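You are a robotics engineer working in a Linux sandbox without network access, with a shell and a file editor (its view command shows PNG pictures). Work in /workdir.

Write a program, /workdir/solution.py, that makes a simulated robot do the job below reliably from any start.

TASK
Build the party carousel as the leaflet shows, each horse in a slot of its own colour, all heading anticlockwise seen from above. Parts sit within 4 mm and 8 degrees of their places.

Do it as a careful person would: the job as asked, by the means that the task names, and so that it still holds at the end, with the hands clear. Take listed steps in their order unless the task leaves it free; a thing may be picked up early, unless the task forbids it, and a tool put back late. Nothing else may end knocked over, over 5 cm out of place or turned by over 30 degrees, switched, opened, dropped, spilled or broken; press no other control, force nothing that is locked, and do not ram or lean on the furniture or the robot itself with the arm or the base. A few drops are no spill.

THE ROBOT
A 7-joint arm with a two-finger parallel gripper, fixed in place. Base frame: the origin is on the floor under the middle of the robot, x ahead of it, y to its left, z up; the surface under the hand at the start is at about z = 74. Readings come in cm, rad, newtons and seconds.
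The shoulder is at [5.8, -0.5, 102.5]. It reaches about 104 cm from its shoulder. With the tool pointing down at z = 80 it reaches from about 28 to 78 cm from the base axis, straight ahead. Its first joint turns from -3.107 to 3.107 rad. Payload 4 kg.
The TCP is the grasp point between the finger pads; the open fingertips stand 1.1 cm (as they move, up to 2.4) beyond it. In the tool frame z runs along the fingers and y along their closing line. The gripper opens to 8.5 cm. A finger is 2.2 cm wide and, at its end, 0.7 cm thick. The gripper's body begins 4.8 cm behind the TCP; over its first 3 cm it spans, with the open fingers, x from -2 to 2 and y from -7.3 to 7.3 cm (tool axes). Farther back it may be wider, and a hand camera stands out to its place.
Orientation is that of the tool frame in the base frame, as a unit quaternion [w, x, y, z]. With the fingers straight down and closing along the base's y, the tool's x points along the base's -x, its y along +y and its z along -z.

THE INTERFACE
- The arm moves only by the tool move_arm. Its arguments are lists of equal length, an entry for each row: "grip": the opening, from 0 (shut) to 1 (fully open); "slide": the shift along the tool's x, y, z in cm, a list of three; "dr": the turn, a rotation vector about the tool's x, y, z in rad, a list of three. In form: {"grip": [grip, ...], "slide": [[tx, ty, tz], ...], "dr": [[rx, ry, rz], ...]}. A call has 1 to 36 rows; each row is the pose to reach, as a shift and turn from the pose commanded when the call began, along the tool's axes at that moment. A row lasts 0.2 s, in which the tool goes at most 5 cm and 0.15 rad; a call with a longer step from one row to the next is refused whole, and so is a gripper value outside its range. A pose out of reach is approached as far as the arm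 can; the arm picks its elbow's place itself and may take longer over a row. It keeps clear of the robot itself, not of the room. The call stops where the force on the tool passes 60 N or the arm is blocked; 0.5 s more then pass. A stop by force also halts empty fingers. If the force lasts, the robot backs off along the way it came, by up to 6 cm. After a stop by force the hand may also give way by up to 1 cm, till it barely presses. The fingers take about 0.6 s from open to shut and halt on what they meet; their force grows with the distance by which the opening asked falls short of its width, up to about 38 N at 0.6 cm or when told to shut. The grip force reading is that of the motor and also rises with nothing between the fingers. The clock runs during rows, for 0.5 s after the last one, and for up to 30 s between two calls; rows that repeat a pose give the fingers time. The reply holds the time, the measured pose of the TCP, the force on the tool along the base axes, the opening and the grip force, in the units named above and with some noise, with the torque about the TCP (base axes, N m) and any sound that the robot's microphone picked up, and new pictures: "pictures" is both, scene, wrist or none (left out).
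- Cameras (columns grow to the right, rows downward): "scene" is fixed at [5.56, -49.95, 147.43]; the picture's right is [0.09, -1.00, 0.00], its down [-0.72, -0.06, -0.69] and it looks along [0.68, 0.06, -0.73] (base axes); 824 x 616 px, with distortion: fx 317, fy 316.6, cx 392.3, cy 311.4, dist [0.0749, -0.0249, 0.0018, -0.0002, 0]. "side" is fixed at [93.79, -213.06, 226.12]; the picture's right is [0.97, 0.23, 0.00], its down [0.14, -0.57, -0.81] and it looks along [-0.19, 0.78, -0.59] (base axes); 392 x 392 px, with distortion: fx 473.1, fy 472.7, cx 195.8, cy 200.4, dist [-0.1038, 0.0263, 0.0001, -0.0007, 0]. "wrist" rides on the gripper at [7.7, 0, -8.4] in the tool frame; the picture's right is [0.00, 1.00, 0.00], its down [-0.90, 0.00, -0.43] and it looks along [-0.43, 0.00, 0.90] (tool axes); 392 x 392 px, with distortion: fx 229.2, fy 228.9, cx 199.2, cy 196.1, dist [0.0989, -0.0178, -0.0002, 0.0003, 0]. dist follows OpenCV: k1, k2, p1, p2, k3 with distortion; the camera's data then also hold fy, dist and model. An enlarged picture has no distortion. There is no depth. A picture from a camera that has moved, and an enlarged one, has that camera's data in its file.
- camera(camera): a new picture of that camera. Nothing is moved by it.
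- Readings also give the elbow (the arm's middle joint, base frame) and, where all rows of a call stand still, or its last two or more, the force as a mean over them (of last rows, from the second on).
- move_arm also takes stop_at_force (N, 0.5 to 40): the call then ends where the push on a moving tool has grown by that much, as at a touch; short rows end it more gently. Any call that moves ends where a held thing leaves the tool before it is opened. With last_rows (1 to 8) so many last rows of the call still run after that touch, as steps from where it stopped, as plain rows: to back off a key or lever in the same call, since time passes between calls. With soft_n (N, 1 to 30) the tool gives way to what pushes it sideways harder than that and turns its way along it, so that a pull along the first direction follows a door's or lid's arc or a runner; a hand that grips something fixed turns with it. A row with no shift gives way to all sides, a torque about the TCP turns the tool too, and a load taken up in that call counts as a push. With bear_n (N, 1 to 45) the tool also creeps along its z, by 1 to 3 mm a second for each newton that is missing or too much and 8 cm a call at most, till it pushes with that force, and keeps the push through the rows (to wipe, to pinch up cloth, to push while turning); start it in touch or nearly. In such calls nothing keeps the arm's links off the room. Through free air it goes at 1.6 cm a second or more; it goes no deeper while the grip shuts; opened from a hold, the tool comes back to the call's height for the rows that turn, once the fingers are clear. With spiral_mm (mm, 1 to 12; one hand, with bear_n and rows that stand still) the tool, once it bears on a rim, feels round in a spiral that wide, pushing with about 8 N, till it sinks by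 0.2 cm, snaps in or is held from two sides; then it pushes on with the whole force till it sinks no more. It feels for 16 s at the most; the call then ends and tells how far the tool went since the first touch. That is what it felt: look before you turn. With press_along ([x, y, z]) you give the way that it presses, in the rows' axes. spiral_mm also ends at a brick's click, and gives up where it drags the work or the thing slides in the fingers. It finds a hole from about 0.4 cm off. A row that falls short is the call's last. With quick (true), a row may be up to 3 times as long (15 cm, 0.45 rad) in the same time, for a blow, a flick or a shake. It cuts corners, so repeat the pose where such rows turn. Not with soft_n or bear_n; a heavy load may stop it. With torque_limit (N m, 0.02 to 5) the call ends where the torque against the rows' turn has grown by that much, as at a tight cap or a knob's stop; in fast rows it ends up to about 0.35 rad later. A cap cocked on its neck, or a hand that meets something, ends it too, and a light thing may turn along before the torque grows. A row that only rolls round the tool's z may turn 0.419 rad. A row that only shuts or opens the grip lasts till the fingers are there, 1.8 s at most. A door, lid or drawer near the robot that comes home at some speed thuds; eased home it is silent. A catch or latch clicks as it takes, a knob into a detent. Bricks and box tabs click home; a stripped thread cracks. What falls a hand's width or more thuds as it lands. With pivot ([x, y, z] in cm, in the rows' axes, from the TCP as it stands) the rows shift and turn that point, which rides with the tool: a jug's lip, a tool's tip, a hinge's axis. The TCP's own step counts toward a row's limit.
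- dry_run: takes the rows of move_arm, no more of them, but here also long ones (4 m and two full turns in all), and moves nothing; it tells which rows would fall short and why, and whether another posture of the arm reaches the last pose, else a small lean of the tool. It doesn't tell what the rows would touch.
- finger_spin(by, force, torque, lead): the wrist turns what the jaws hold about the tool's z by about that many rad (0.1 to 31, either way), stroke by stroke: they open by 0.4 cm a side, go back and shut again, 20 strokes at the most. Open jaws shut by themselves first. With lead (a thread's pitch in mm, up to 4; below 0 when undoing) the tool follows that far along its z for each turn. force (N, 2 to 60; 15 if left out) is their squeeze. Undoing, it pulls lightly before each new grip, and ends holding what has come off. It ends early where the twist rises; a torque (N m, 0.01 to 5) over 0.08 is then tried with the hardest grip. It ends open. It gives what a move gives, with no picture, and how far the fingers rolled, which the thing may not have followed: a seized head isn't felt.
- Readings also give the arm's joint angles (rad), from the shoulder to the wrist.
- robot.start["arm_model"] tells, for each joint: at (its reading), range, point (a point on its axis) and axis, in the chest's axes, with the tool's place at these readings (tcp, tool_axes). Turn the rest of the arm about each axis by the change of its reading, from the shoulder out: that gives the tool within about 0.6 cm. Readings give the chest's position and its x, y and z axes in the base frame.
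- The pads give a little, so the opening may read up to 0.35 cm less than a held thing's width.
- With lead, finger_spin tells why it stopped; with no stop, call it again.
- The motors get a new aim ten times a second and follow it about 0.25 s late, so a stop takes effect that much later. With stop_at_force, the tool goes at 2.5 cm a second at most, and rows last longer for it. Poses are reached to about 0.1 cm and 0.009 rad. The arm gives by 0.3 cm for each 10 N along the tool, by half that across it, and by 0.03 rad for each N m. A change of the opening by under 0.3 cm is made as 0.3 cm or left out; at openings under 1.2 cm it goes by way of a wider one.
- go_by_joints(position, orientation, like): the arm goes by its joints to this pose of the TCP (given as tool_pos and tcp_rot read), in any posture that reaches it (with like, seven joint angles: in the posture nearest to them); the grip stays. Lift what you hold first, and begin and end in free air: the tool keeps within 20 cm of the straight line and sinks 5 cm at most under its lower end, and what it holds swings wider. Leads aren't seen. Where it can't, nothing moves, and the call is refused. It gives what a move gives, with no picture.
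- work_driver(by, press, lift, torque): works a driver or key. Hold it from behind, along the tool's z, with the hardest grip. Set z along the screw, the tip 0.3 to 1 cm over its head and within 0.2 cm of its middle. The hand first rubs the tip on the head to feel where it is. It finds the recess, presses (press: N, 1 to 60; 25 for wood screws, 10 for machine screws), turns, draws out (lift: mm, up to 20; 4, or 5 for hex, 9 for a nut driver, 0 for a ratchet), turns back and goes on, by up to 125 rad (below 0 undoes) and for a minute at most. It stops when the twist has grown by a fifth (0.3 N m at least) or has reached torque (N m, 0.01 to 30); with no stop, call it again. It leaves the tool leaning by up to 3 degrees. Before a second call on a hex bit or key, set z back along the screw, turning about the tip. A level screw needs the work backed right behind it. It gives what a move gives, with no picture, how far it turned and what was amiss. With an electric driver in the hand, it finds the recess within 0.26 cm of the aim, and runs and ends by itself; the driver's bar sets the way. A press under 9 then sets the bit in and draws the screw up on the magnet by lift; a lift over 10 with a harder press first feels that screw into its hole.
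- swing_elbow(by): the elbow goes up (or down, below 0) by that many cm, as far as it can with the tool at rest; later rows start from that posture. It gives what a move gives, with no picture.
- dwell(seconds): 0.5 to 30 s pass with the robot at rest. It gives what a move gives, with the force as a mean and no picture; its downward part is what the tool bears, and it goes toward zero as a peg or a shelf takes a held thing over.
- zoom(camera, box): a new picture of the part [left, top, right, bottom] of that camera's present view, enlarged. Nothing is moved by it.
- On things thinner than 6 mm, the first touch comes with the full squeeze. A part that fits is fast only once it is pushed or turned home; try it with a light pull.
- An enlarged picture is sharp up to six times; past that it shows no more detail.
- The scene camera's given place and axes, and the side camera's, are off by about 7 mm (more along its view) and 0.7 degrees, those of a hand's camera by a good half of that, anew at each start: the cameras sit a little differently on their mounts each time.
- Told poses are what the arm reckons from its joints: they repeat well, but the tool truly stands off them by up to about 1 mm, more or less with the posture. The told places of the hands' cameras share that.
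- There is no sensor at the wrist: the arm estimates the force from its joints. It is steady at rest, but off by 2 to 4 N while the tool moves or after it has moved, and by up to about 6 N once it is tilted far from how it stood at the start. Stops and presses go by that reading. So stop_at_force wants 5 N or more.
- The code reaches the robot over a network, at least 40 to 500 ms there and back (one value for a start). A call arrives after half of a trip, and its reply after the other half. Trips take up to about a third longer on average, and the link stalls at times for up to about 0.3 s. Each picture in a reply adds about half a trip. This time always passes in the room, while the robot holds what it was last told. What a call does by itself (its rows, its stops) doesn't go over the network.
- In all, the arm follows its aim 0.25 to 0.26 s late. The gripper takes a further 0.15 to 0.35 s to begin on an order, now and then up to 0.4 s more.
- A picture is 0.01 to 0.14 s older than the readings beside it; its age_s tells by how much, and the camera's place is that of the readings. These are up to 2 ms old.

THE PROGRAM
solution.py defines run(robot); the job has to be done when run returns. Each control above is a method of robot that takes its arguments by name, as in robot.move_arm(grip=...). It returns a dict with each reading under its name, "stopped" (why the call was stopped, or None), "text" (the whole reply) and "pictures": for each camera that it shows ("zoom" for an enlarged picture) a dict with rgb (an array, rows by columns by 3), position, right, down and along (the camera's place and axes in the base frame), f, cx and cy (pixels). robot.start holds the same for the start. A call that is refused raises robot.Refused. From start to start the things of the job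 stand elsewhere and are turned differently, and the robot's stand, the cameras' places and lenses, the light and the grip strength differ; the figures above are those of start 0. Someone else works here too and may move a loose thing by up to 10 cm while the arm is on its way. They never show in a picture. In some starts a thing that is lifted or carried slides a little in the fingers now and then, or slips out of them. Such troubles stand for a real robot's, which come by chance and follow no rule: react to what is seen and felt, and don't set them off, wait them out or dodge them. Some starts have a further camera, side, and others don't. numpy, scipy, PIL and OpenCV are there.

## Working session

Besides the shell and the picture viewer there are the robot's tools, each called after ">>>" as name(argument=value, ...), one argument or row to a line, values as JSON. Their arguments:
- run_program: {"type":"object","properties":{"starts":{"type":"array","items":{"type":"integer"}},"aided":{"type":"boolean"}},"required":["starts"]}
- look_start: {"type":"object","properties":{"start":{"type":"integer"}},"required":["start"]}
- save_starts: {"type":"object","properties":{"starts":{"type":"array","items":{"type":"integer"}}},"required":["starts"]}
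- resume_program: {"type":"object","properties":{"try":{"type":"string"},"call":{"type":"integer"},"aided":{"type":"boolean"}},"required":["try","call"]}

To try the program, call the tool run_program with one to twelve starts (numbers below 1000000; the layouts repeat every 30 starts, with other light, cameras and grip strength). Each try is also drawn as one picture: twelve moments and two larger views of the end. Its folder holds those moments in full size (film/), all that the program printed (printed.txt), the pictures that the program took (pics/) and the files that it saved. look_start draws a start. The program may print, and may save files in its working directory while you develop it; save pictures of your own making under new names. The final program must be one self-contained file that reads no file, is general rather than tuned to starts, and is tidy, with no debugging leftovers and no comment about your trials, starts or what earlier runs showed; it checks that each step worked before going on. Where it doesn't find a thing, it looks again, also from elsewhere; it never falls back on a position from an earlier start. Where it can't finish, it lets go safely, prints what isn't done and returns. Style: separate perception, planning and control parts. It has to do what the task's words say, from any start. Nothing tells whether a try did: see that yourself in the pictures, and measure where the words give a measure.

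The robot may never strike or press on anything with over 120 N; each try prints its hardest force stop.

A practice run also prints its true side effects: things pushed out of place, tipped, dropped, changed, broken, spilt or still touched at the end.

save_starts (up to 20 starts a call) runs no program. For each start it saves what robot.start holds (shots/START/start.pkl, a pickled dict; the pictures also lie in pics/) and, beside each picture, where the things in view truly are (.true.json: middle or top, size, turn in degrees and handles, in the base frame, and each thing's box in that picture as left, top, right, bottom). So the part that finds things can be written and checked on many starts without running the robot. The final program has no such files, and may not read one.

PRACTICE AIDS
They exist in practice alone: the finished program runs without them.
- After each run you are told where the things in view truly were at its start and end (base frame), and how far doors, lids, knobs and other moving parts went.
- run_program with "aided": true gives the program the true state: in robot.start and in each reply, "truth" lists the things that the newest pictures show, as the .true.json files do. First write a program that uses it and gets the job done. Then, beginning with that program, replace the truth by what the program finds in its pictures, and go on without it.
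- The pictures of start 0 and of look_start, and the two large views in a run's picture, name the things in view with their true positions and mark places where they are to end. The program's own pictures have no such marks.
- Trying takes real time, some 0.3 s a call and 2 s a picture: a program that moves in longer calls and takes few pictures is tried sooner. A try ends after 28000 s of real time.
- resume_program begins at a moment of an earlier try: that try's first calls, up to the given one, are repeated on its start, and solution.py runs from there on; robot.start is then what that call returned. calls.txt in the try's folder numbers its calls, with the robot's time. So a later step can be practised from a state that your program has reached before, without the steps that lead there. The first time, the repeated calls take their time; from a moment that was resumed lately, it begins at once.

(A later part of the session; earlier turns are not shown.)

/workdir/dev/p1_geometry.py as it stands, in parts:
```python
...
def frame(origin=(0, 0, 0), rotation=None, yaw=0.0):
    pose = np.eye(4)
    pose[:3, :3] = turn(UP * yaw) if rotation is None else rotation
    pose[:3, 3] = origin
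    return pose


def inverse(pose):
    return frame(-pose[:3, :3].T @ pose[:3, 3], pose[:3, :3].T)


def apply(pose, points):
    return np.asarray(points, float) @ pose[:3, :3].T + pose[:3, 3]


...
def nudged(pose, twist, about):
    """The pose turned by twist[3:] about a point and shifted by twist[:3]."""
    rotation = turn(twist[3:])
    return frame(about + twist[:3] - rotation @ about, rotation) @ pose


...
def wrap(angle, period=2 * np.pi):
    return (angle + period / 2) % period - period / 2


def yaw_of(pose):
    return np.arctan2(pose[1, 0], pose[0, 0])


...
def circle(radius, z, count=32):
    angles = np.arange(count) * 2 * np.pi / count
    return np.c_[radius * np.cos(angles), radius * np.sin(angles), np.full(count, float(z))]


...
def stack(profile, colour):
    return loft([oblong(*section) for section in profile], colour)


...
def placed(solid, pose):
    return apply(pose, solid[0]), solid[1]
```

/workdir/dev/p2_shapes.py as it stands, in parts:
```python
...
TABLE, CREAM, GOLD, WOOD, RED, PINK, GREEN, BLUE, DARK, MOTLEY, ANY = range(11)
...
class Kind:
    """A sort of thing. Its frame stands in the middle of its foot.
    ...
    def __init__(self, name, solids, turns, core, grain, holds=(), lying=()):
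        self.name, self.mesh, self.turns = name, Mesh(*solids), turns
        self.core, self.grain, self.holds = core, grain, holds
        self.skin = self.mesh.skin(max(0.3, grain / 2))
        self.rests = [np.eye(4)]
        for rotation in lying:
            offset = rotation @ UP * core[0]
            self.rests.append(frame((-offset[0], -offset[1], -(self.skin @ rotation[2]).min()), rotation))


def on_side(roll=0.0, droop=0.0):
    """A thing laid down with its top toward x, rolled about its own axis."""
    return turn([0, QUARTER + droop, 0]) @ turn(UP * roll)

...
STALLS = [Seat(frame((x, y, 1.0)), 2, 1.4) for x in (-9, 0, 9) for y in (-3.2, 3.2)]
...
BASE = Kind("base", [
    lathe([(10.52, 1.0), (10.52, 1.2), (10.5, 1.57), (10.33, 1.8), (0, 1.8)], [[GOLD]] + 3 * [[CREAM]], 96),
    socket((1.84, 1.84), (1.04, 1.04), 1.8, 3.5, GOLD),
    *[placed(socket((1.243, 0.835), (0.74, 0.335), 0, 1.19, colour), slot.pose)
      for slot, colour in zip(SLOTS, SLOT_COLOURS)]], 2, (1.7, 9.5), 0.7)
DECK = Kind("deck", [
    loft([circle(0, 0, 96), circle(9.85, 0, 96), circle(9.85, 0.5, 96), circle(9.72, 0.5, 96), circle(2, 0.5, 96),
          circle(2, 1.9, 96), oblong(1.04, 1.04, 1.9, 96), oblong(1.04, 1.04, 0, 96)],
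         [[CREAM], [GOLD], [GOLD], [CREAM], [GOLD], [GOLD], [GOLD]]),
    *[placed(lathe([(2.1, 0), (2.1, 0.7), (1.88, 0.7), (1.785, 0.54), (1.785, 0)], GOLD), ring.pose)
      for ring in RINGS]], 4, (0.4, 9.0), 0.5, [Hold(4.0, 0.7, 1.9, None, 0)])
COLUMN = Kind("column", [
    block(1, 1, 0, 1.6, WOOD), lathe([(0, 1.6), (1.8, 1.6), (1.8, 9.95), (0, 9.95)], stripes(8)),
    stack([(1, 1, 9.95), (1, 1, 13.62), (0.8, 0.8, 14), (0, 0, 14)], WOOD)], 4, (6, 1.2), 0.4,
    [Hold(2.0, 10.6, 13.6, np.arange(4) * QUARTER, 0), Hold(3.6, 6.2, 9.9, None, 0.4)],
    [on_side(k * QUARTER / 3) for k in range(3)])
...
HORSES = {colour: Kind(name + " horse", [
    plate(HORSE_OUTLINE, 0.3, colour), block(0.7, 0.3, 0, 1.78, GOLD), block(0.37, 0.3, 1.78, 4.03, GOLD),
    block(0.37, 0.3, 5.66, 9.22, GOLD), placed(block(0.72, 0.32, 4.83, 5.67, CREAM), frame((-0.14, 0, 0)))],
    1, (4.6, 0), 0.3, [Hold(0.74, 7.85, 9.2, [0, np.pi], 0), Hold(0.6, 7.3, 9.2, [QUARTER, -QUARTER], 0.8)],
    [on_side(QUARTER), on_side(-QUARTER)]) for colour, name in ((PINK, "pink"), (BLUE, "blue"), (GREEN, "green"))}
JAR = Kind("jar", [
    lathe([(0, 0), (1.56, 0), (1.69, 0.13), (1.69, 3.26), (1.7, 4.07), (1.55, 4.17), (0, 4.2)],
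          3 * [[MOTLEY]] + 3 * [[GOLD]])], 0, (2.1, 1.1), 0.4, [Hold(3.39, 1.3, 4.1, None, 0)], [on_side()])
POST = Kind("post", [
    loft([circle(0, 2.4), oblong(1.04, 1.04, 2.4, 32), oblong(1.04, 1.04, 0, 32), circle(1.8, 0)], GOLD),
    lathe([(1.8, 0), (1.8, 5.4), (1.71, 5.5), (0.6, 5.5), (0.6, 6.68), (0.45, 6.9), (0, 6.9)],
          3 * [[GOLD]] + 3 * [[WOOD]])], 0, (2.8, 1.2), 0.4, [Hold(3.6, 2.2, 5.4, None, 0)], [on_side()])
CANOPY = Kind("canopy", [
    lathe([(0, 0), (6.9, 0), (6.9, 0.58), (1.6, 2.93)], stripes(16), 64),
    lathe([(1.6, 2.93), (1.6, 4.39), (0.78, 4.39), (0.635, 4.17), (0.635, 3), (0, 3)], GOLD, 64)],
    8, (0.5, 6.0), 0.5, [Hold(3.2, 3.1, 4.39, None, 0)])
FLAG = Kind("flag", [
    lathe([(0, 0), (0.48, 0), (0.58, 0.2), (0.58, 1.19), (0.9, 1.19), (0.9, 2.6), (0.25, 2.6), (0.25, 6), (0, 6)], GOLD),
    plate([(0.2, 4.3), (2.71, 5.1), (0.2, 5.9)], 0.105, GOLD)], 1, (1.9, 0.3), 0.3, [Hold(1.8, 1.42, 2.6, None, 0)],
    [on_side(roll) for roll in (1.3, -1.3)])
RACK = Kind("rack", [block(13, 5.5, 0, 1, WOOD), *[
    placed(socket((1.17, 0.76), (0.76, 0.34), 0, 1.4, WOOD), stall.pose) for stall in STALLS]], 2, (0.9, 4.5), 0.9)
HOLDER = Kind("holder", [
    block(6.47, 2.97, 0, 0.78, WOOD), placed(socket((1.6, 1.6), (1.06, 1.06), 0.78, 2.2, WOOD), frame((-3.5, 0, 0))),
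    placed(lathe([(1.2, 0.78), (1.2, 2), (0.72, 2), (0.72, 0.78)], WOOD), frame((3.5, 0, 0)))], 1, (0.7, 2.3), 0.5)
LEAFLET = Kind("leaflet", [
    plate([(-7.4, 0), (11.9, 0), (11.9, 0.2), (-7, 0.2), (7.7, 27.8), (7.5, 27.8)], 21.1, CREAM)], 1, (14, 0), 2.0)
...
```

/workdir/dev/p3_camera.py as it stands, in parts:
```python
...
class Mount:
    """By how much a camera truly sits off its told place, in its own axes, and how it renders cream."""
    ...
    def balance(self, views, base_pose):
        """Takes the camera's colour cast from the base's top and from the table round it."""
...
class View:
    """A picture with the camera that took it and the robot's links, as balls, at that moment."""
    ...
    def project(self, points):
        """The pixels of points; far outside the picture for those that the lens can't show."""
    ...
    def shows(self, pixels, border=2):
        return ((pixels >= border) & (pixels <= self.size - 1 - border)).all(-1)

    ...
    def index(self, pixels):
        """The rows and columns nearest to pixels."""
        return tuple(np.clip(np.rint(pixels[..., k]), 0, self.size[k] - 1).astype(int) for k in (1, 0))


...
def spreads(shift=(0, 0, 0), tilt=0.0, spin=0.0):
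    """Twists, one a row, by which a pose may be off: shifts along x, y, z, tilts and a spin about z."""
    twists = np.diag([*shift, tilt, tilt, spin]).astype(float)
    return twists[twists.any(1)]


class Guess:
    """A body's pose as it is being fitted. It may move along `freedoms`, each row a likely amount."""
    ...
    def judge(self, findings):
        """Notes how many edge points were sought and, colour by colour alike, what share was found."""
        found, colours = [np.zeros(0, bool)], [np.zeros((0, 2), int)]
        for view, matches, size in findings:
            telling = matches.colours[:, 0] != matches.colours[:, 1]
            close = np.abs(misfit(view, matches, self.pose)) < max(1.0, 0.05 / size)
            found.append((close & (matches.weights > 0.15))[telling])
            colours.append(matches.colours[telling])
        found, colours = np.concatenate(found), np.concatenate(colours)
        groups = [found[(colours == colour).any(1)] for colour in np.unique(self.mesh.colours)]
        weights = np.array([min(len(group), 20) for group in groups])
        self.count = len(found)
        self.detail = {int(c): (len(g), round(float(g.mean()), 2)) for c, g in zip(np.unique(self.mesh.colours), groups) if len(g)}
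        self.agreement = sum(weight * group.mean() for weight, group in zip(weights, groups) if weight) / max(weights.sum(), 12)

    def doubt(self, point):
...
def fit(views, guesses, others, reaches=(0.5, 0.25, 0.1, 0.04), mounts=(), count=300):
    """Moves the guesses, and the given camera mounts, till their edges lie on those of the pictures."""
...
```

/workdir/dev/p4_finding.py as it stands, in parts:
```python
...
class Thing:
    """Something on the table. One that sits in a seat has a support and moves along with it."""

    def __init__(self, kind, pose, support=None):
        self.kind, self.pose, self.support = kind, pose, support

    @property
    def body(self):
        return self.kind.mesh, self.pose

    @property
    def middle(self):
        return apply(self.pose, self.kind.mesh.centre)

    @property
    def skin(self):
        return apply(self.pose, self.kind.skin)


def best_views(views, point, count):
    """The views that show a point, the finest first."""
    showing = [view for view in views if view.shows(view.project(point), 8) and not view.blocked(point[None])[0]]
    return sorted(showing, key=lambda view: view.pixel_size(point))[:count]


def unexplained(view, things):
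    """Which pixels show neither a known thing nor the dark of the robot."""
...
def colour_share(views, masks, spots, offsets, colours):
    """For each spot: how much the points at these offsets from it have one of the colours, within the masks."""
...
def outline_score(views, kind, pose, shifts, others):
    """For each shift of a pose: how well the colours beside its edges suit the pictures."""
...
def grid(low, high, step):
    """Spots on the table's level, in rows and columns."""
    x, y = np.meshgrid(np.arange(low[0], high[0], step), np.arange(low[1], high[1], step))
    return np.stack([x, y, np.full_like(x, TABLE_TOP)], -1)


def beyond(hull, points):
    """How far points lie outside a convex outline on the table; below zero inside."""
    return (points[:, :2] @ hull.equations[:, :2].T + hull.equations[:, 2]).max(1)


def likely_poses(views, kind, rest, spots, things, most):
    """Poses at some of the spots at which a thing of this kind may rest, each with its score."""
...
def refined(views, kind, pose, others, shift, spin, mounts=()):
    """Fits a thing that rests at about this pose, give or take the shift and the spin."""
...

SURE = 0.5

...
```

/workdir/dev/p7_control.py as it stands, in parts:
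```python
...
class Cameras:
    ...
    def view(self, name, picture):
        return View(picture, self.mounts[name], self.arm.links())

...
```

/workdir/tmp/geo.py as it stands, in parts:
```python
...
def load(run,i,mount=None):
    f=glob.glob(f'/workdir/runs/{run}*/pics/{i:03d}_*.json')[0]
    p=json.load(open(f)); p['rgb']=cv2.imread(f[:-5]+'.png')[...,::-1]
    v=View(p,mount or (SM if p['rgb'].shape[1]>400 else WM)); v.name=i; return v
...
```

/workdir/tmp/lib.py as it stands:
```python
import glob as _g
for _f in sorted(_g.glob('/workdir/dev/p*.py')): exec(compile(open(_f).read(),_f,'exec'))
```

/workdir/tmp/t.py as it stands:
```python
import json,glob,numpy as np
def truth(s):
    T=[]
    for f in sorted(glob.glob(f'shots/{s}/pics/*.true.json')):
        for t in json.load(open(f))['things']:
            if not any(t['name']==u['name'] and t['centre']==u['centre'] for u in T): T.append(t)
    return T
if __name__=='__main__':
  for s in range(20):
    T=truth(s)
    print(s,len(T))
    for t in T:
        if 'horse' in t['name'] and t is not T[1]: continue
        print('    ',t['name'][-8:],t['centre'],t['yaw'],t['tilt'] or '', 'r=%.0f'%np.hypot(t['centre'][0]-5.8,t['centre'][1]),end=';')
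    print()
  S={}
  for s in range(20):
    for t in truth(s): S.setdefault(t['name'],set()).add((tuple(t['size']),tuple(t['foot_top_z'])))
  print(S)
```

View /workdir/tmp/a.png

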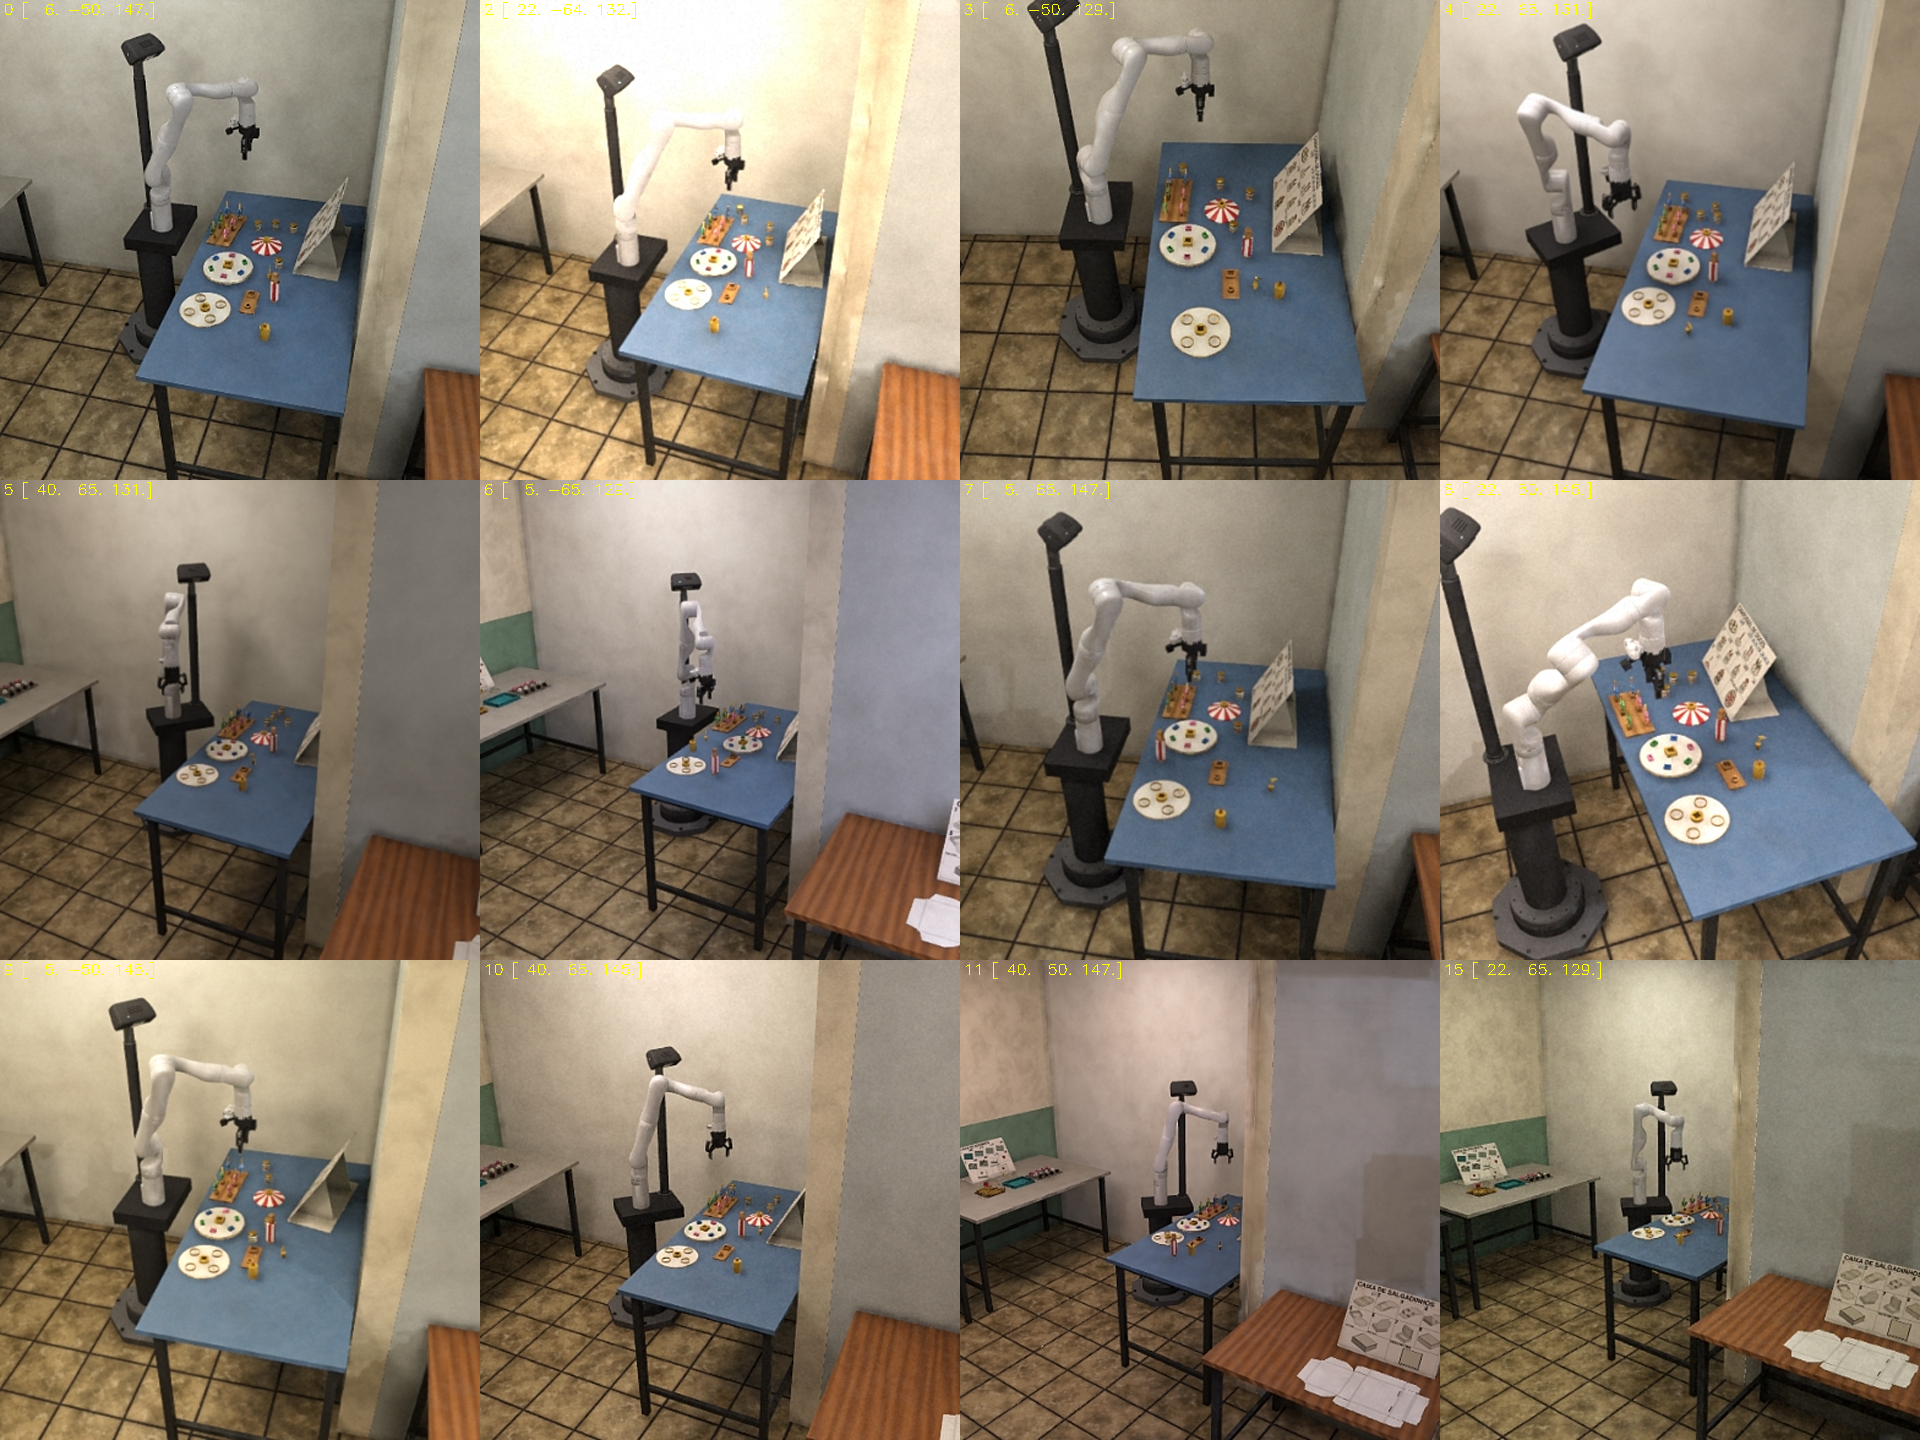

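```bash
cd /workdir; df -h . | tail -1; python3 - <<'E'
p='dev/p4_finding.py'; s=open(p).read()
a=s.index("SURE = 0.5")
s=s[:a]+'''def seated_guess(thing, slack=1.0):
    """A guess for a thing that stands level but may have been nudged."""
    spin = 0.03 * slack if thing.kind.turns else 0.0
    return Guess(thing.kind.mesh, thing.pose, spreads((0.2 * slack, 0.2 * slack, 0.03), 0.0, spin), thing.pose[:3, 3])


def hole_turn(view, pose):
    """By how much the square hole under the post is turned from the pose, and how plainly it shows."""
    def brightness(radii):
        points = apply(pose, np.stack([circle(radius, 0, 72) for radius in radii]))
        pixels = view.project(points).astype(np.float32)
        return cv2.remap(view.rgb.sum(2), pixels, None, cv2.INTER_LINEAR).mean(0)

    corners, face = brightness(np.linspace(1.12, 1.38, 6)), brightness(np.linspace(1.53, 1.67, 3))
    difference = np.abs(corners / max(np.median(face), 1) - 1)
    wave = (difference * np.exp(4j * np.arange(72) * np.pi / 36)).mean()
    return np.angle(-wave) / 4, abs(wave) / max(difference.std(), 1e-6)


FIXTURES = {DECK: 1, RACK: 1, CANOPY: 1, HOLDER: 1, LEAFLET: 1}
SMALL_PARTS = {COLUMN: 1, POST: 1, JAR: 4, FLAG: 1}
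STOCK = {BASE: 1, **FIXTURES, **SMALL_PARTS, **{horse: 2 for horse in HORSES.values()}}


class Tabletop:
    """All that is known to stand on the table."""

    def __init__(self):
        self.things = []
        self.edge = None

    def trace_edge(self, views):
        """Widens the table's known outline by the largest stretch of its colour in the views."""
        spots = grid((-40, -125), (130, 125), 1.0)
        masks = [unexplained(view, []) for view in views]
        share = colour_share(views, masks, spots.reshape(-1, 3), np.zeros((1, 3)), [TABLE]).reshape(spots.shape[:2])
        bare = cv2.morphologyEx((share > 0.55).astype(np.uint8), cv2.MORPH_OPEN, np.ones((3, 3), np.uint8))
        count, labels = cv2.connectedComponents(cv2.dilate(bare, np.ones((9, 9), np.uint8)))
        points = [thing.skin[::20, :2] for thing in self.things]
        if count > 1:
            points.append(spots[(labels == np.bincount(labels[bare > 0]).argmax()) & (bare > 0)][:, :2])
        if self.edge is not None:
            points.append(self.edge.points[self.edge.vertices])
        self.edge = ConvexHull(np.concatenate(points))

    def spots(self, step, margin):
        """Spots all over the table; while its outline is unknown, all over the arm's easy reach."""
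        if self.edge is None:
            spots = grid((-10, -80), (80, 80), step).reshape(-1, 3)
            return spots[np.abs(np.linalg.norm(spots[:, :2], axis=1) - 52) < 28]
        spots = grid(self.edge.min_bound, self.edge.max_bound, step).reshape(-1, 3)
        return spots[beyond(self.edge, spots) < -margin]

    def of_kind(self, kind):
        return [thing for thing in self.things if thing.kind is kind]

    def lacking(self, kinds=STOCK):
        return [kind for kind in kinds if len(self.of_kind(kind)) < STOCK[kind]]

    def borne_by(self, support):
        """A thing and all that rests on it."""
        return [support] + [above for thing in self.things if thing.support is support
                            for above in self.borne_by(thing)]

    def bodies(self, without=()):
        return [thing.body for thing in self.things if thing not in without]

    def whole(self, root):
        """A thing together with all that rests on it, as one thing."""
        members = self.borne_by(root)
        if len(members) == 1:
            return root
        solids = [placed((member.kind.mesh.triangles, member.kind.mesh.colours), inverse(root.pose) @ member.pose)
                  for member in members]
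        return Thing(Kind(root.kind.name, solids, 1, root.kind.core, root.kind.grain), root.pose)

    def relocate(self, thing, pose):
        change = pose @ inverse(thing.pose)
        for member in self.borne_by(thing):
            member.pose = change @ member.pose

    def forget(self, thing):
        gone = self.borne_by(thing)
        self.things = [other for other in self.things if other not in gone]

    def possible(self, kind, pose):
        """Whether a thing could stand there: in room of its own and, if it is the leaflet, facing the work."""
        if not self.things:
            return True
        if kind is LEAFLET and pose[:3, 0] @ (pose[:3, 3] - self.things[0].middle) < 0:
            return False
        skin = cKDTree(np.concatenate([thing.skin for thing in self.things]))
        return (skin.query(apply(pose, kind.skin[::7]), distance_upper_bound=1)[0] < 0.3).mean() < 0.25

    def sightings(self, views, kind, rests, count):
        """Fitted guesses at where some things of a kind may be."""
        spots = self.spots(max(kind.grain, 0.45), 1.5)
        leads = [lead for rest in rests for lead in likely_poses(views, kind, rest, spots, self.things, count + 8)]
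        leads = [pose for score, pose in sorted(leads, key=lambda lead: -lead[0]) if score > 0.22]
        return [refined(best_views(views, apply(pose, kind.mesh.centre), 5), kind, pose, self.bodies(), kind.grain, 0.2)
                for pose in leads[:count + 2]]

    def seek(self, views, kinds, sure, lying=False):
        """Adds the lacking things of these kinds that the views show, the plainest first."""
        found = [(guess, kind) for kind in self.lacking(kinds)
                 for guess in self.sightings(views, kind, kind.rests if lying else kind.rests[:1],
                                             STOCK[kind] - len(self.of_kind(kind)))]
        for guess, kind in sorted(found, key=lambda pair: -pair[0].agreement):
            if guess.agreement > sure and self.lacking([kind]) and self.possible(kind, guess.pose):
                self.things.append(Thing(kind, guess.pose))

    def seek_in_stalls(self, views, rack):
        """Adds the lacking horses that stand in the rack."""
        found = []
        for stall in STALLS:
            place = rack.pose @ stall.pose
            options = [(kind, place @ frame(yaw=yaw)) for kind in self.lacking(HORSES.values()) for yaw in (0, np.pi)]
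            if options and all(gap(thing.pose, place)[0] > 1 for thing in self.things):
                chosen = best_views(views, place[:3, 3] + UP * 3, 5)
                kind, pose = max(options, key=lambda one: outline_score(chosen, *one, np.zeros((1, 3)), self.bodies()))
                found.append((refined(chosen, kind, pose, self.bodies(), 0.15, 0.05).agreement, kind, pose))
        for agreement, kind, pose in sorted(found, key=lambda one: -one[0]):
            if agreement > 0.17 and self.lacking([kind]):
                self.things.append(Thing(kind, pose, rack))

    def take_stock(self, views):
        """Adds whatever is lacking and shows in the views."""
        self.seek(views, FIXTURES, 0.45)
        for rack in self.of_kind(RACK):
            self.seek_in_stalls(views, rack)
        self.seek(views, SMALL_PARTS, 0.65)
        self.seek(views, [*SMALL_PARTS, *HORSES.values()], 0.5, lying=True)
'''
s=s.replace("""        self.kind, self.pose, self.support = kind, pose, support
""","""        self.kind, self.pose, self.support = kind, pose, support
        self.clarity = 0.0
""")
s=s.replace('''moves along with it."""''','''moves along with it.

    clarity is how well it has shown in the scene camera where it stands now.
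    """''')
open(p,'w').write(s)

p='dev/p2_shapes.py'; s=open(p).read()
s=s.replace("""        self.skin = self.mesh.skin(max(0.3, grain / 2))
        self.rests""","""        self.rests""")
s=s.replace("""(self.skin @ rotation[2]).min()), rotation))
""","""(self.skin @ rotation[2]).min()), rotation))

    @functools.cached_property
    def skin(self):
        return self.mesh.skin(max(0.3, self.grain / 2))
""")
open(p,'w').write(s)

p='dev/p3_camera.py'; s=open(p).read()
s=s.replace("""        self.detail = {int(c): (len(g), round(float(g.mean()), 2)) for c, g in zip(np.unique(self.mesh.colours), groups) if len(g)}
""","")
s=s.replace("""        self.agreement = sum(weight * group.mean() for weight, group in zip(weights, groups) if weight) / max(weights.sum(), 12)
""","""        shares = [group.mean() if len(group) else 0 for group in groups]
        self.agreement = weights @ shares / max(weights.sum(), 12)
""")
open(p,'w').write(s)
E
cat > tmp/f2.py <<'E'
from geo import *
from t import truth
import time,os,lib
os.chdir('/workdir')
np.set_printoptions(precision=3,suppress=True)
NAME={'carousel base':BASE,'carousel deck':DECK,'striped column':COLUMN,'favour jar':JAR,'upper post':POST,'striped canopy':CANOPY,'carousel flag':FLAG,'pink horse':HORSES[PINK],'blue horse':HORSES[BLUE],'green horse':HORSES[GREEN]}
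def check(W,s):
    out=[]
    for t in truth(s):
        c=W.of_kind(NAME[t['name']]); d=[np.linalg.norm((x.middle-t['centre'])[:2]) for x in c]
        out.append(t['name'].split()[-1][:3]+(':%.2f'%min(d) if d else ':MISSING'))
        if 'horse' in t['name'] and d and abs(wrap(yaw_of(c[np.argmin(d)].pose)-np.radians(t['yaw'])))>1: out[-1]+='!'
    print(' '.join(out))
def loadlog(d):
    log=pickle.load(open(d+'/log.pkl','rb')); M={"wrist": Mount([0.4, 0.4, 0.6, 0.008, 0.008, 0.008]),"scene": Mount([0.7, 0.7, 1.1, 0.013, 0.013, 0.013])}
    V={}
    for tag,cam,p,l in log: V.setdefault((tag,cam),[]).append(View(p,M[cam],l))
    return V,M
if __name__=='__main__':
  for s in map(int,sys.argv[1:]):
    V,M=loadlog(f'runs/010_start{s}'); W=Tabletop(); t0=time.time()
    W.seek(V['start','scene'],[BASE],.25); b=W.things[0]; hi=V['high','wrist']; sc=V['high','scene']
    g=refined(hi[:1],BASE,b.pose,[],2,.1); M['wrist'].balance(hi,g.pose); M['scene'].balance(sc,g.pose)
    g=refined(hi,BASE,g.pose,[],.8,.05,[M['wrist']]); b.pose=g.pose
    W.trace_edge(hi+sc); W.seek(hi,[DECK,RACK,CANOPY,HOLDER],.45)
    gs=[seated_guess(t,2) for t in W.things]; fit(hi,gs,[],(.5,.25,.1),[M['wrist']])
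    for t,g in zip(W.things,gs): t.pose=g.pose
    print(s,M['wrist'].twist)
    gs=[Guess(t.kind.mesh,t.pose,[]) for t in W.things]; fit(sc,gs,[],(3,2,1,.5,.3),[M['scene']])
    W.take_stock(hi+sc); check(W,s); print([k.name for k in W.lacking()],time.time()-t0)
    print([(t.kind.name[:3],round(float(g.agreement),2),g.count) for t in W.things if not t.support for g in [refined(sc,t.kind,t.pose,W.bodies([t]),.5,.05)]])
    g=refined(hi+V['low','wrist'],BASE,b.pose,[],.3,.05,[M['wrist']]); print(M['wrist'].twist)
E
cd tmp; (python3 f2.py 8 14 16 > o1.txt & python3 f2.py 17 27 > o2.txt; wait; cat o1.txt o2.txt)
```

```text
/dev/vda        252G  1.8G   80G   3% /
8 [-0.02   0.011  0.326  0.005  0.002  0.   ]
bas:0.06 hor:0.12 hor:0.12 hor:0.10 hor:0.11 hor:0.13 hor:0.11 col:0.11 dec:0.17 jar:0.13 jar:0.13 jar:0.19 jar:0.14 pos:0.13 can:0.16 fla:1.94
[] 32.0847430229187
[('bas', 0.75, 212), ('can', 0.82, 257), ('hol', 0.78, 89), ('dec', 0.75, 234), ('rac', 0.62, 150), ('lea', 0.43, 195), ('jar', 0.9, 66), ('jar', 0.82, 69), ('jar', 0.84, 69), ('pos', 0.79, 47), ('jar', 0.85, 64), ('col', 0.66, 143), ('fla', 0.83, 18)]
[-0.032  0.057  0.204  0.005  0.002 -0.001]
14 [ 0.124 -0.237 -1.056  0.003  0.008  0.003]
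bas:0.01 hor:0.22 hor:0.26 hor:0.21 hor:0.16 hor:0.21 hor:0.20 col:0.15 dec:0.20 jar:0.19 jar:0.21 jar:0.11 jar:0.25 pos:0.33 can:0.13 fla:1.89
[] 17.842417240142822
[('bas', 0.7, 208), ('can', 0.86, 257), ('hol', 0.93, 85), ('rac', 0.82, 129), ('dec', 0.83, 240), ('lea', 0.89, 65), ('jar', 0.7, 71), ('pos', 1.0, 14), ('col', 0.86, 162), ('jar', 0.69, 94), ('jar', 0.6, 103), ('jar', 0.57, 95), ('fla', 0.6, 47)]
[ 0.177 -0.263 -1.163  0.001  0.006  0.003]
16 [-0.564 -0.276 -0.709  0.004  0.004  0.003]
bas:0.05 hor:0.19 hor:0.26 hor:0.11 hor:0.15 hor:0.23 hor:0.23 col:0.26 dec:0.31 jar:0.21 jar:0.24 jar:0.29 jar:0.40 pos:0.20 can:0.18 fla:0.12
[] 31.548662424087524
[('bas', 0.7, 218), ('can', 0.91, 258), ('hol', 0.89, 57), ('dec', 0.6, 213), ('rac', 0.68, 155), ('lea', 0.86, 121), ('pos', 0.87, 51), ('jar', 0.67, 55), ('jar', 0.69, 77), ('jar', 0.49, 72), ('jar', 0.6, 78), ('fla', 0.76, 37), ('col', 0.55, 109)]
[-0.456 -0.309 -0.834  0.003  0.001  0.005]
17 [ 0.213 -0.05   0.532  0.005 -0.007 -0.004]
bas:0.03 hor:0.13 hor:0.13 hor:0.12 hor:0.10 hor:0.07 hor:0.06 col:0.03 dec:0.25 jar:0.15 jar:0.21 jar:0.17 jar:0.15 pos:0.09 can:0.06 fla:0.09
[] 46.386590242385864
[('bas', 0.79, 209), ('can', 0.7, 220), ('hol', 0.82, 96), ('dec', 0.94, 238), ('rac', 0.47, 130), ('lea', 0.46, 166), ('jar', 0.98, 41), ('pos', 1.0, 50), ('jar', 0.86, 40), ('jar', 0.91, 42), ('jar', 0.75, 39), ('col', 0.73, 141), ('fla', 0.73, 38)]
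[ 0.251  0.036  0.454  0.006 -0.008 -0.004]
27 [-0.232 -0.395  0.49  -0.003 -0.     0.001]
bas:0.12 hor:0.10 hor:0.24 hor:0.16 hor:0.12 hor:0.21 hor:0.15 col:0.12 dec:0.22 jar:0.27 jar:0.35 jar:0.02 jar:0.15 pos:0.26 can:0.09 fla:0.45
[] 22.844728708267212
[('bas', 0.65, 228), ('dec', 0.88, 222), ('can', 0.9, 257), ('hol', 0.98, 46), ('rac', 0.64, 163), ('lea', 0.0, 0), ('pos', 0.0, 0), ('jar', 0.74, 74), ('col', 0.72, 138), ('jar', 0.59, 81), ('jar', 0.66, 75), ('fla', 0.0, 0), ('jar', 0.64, 81)]
[-0.126 -0.361  0.436 -0.003 -0.004  0.006]
```

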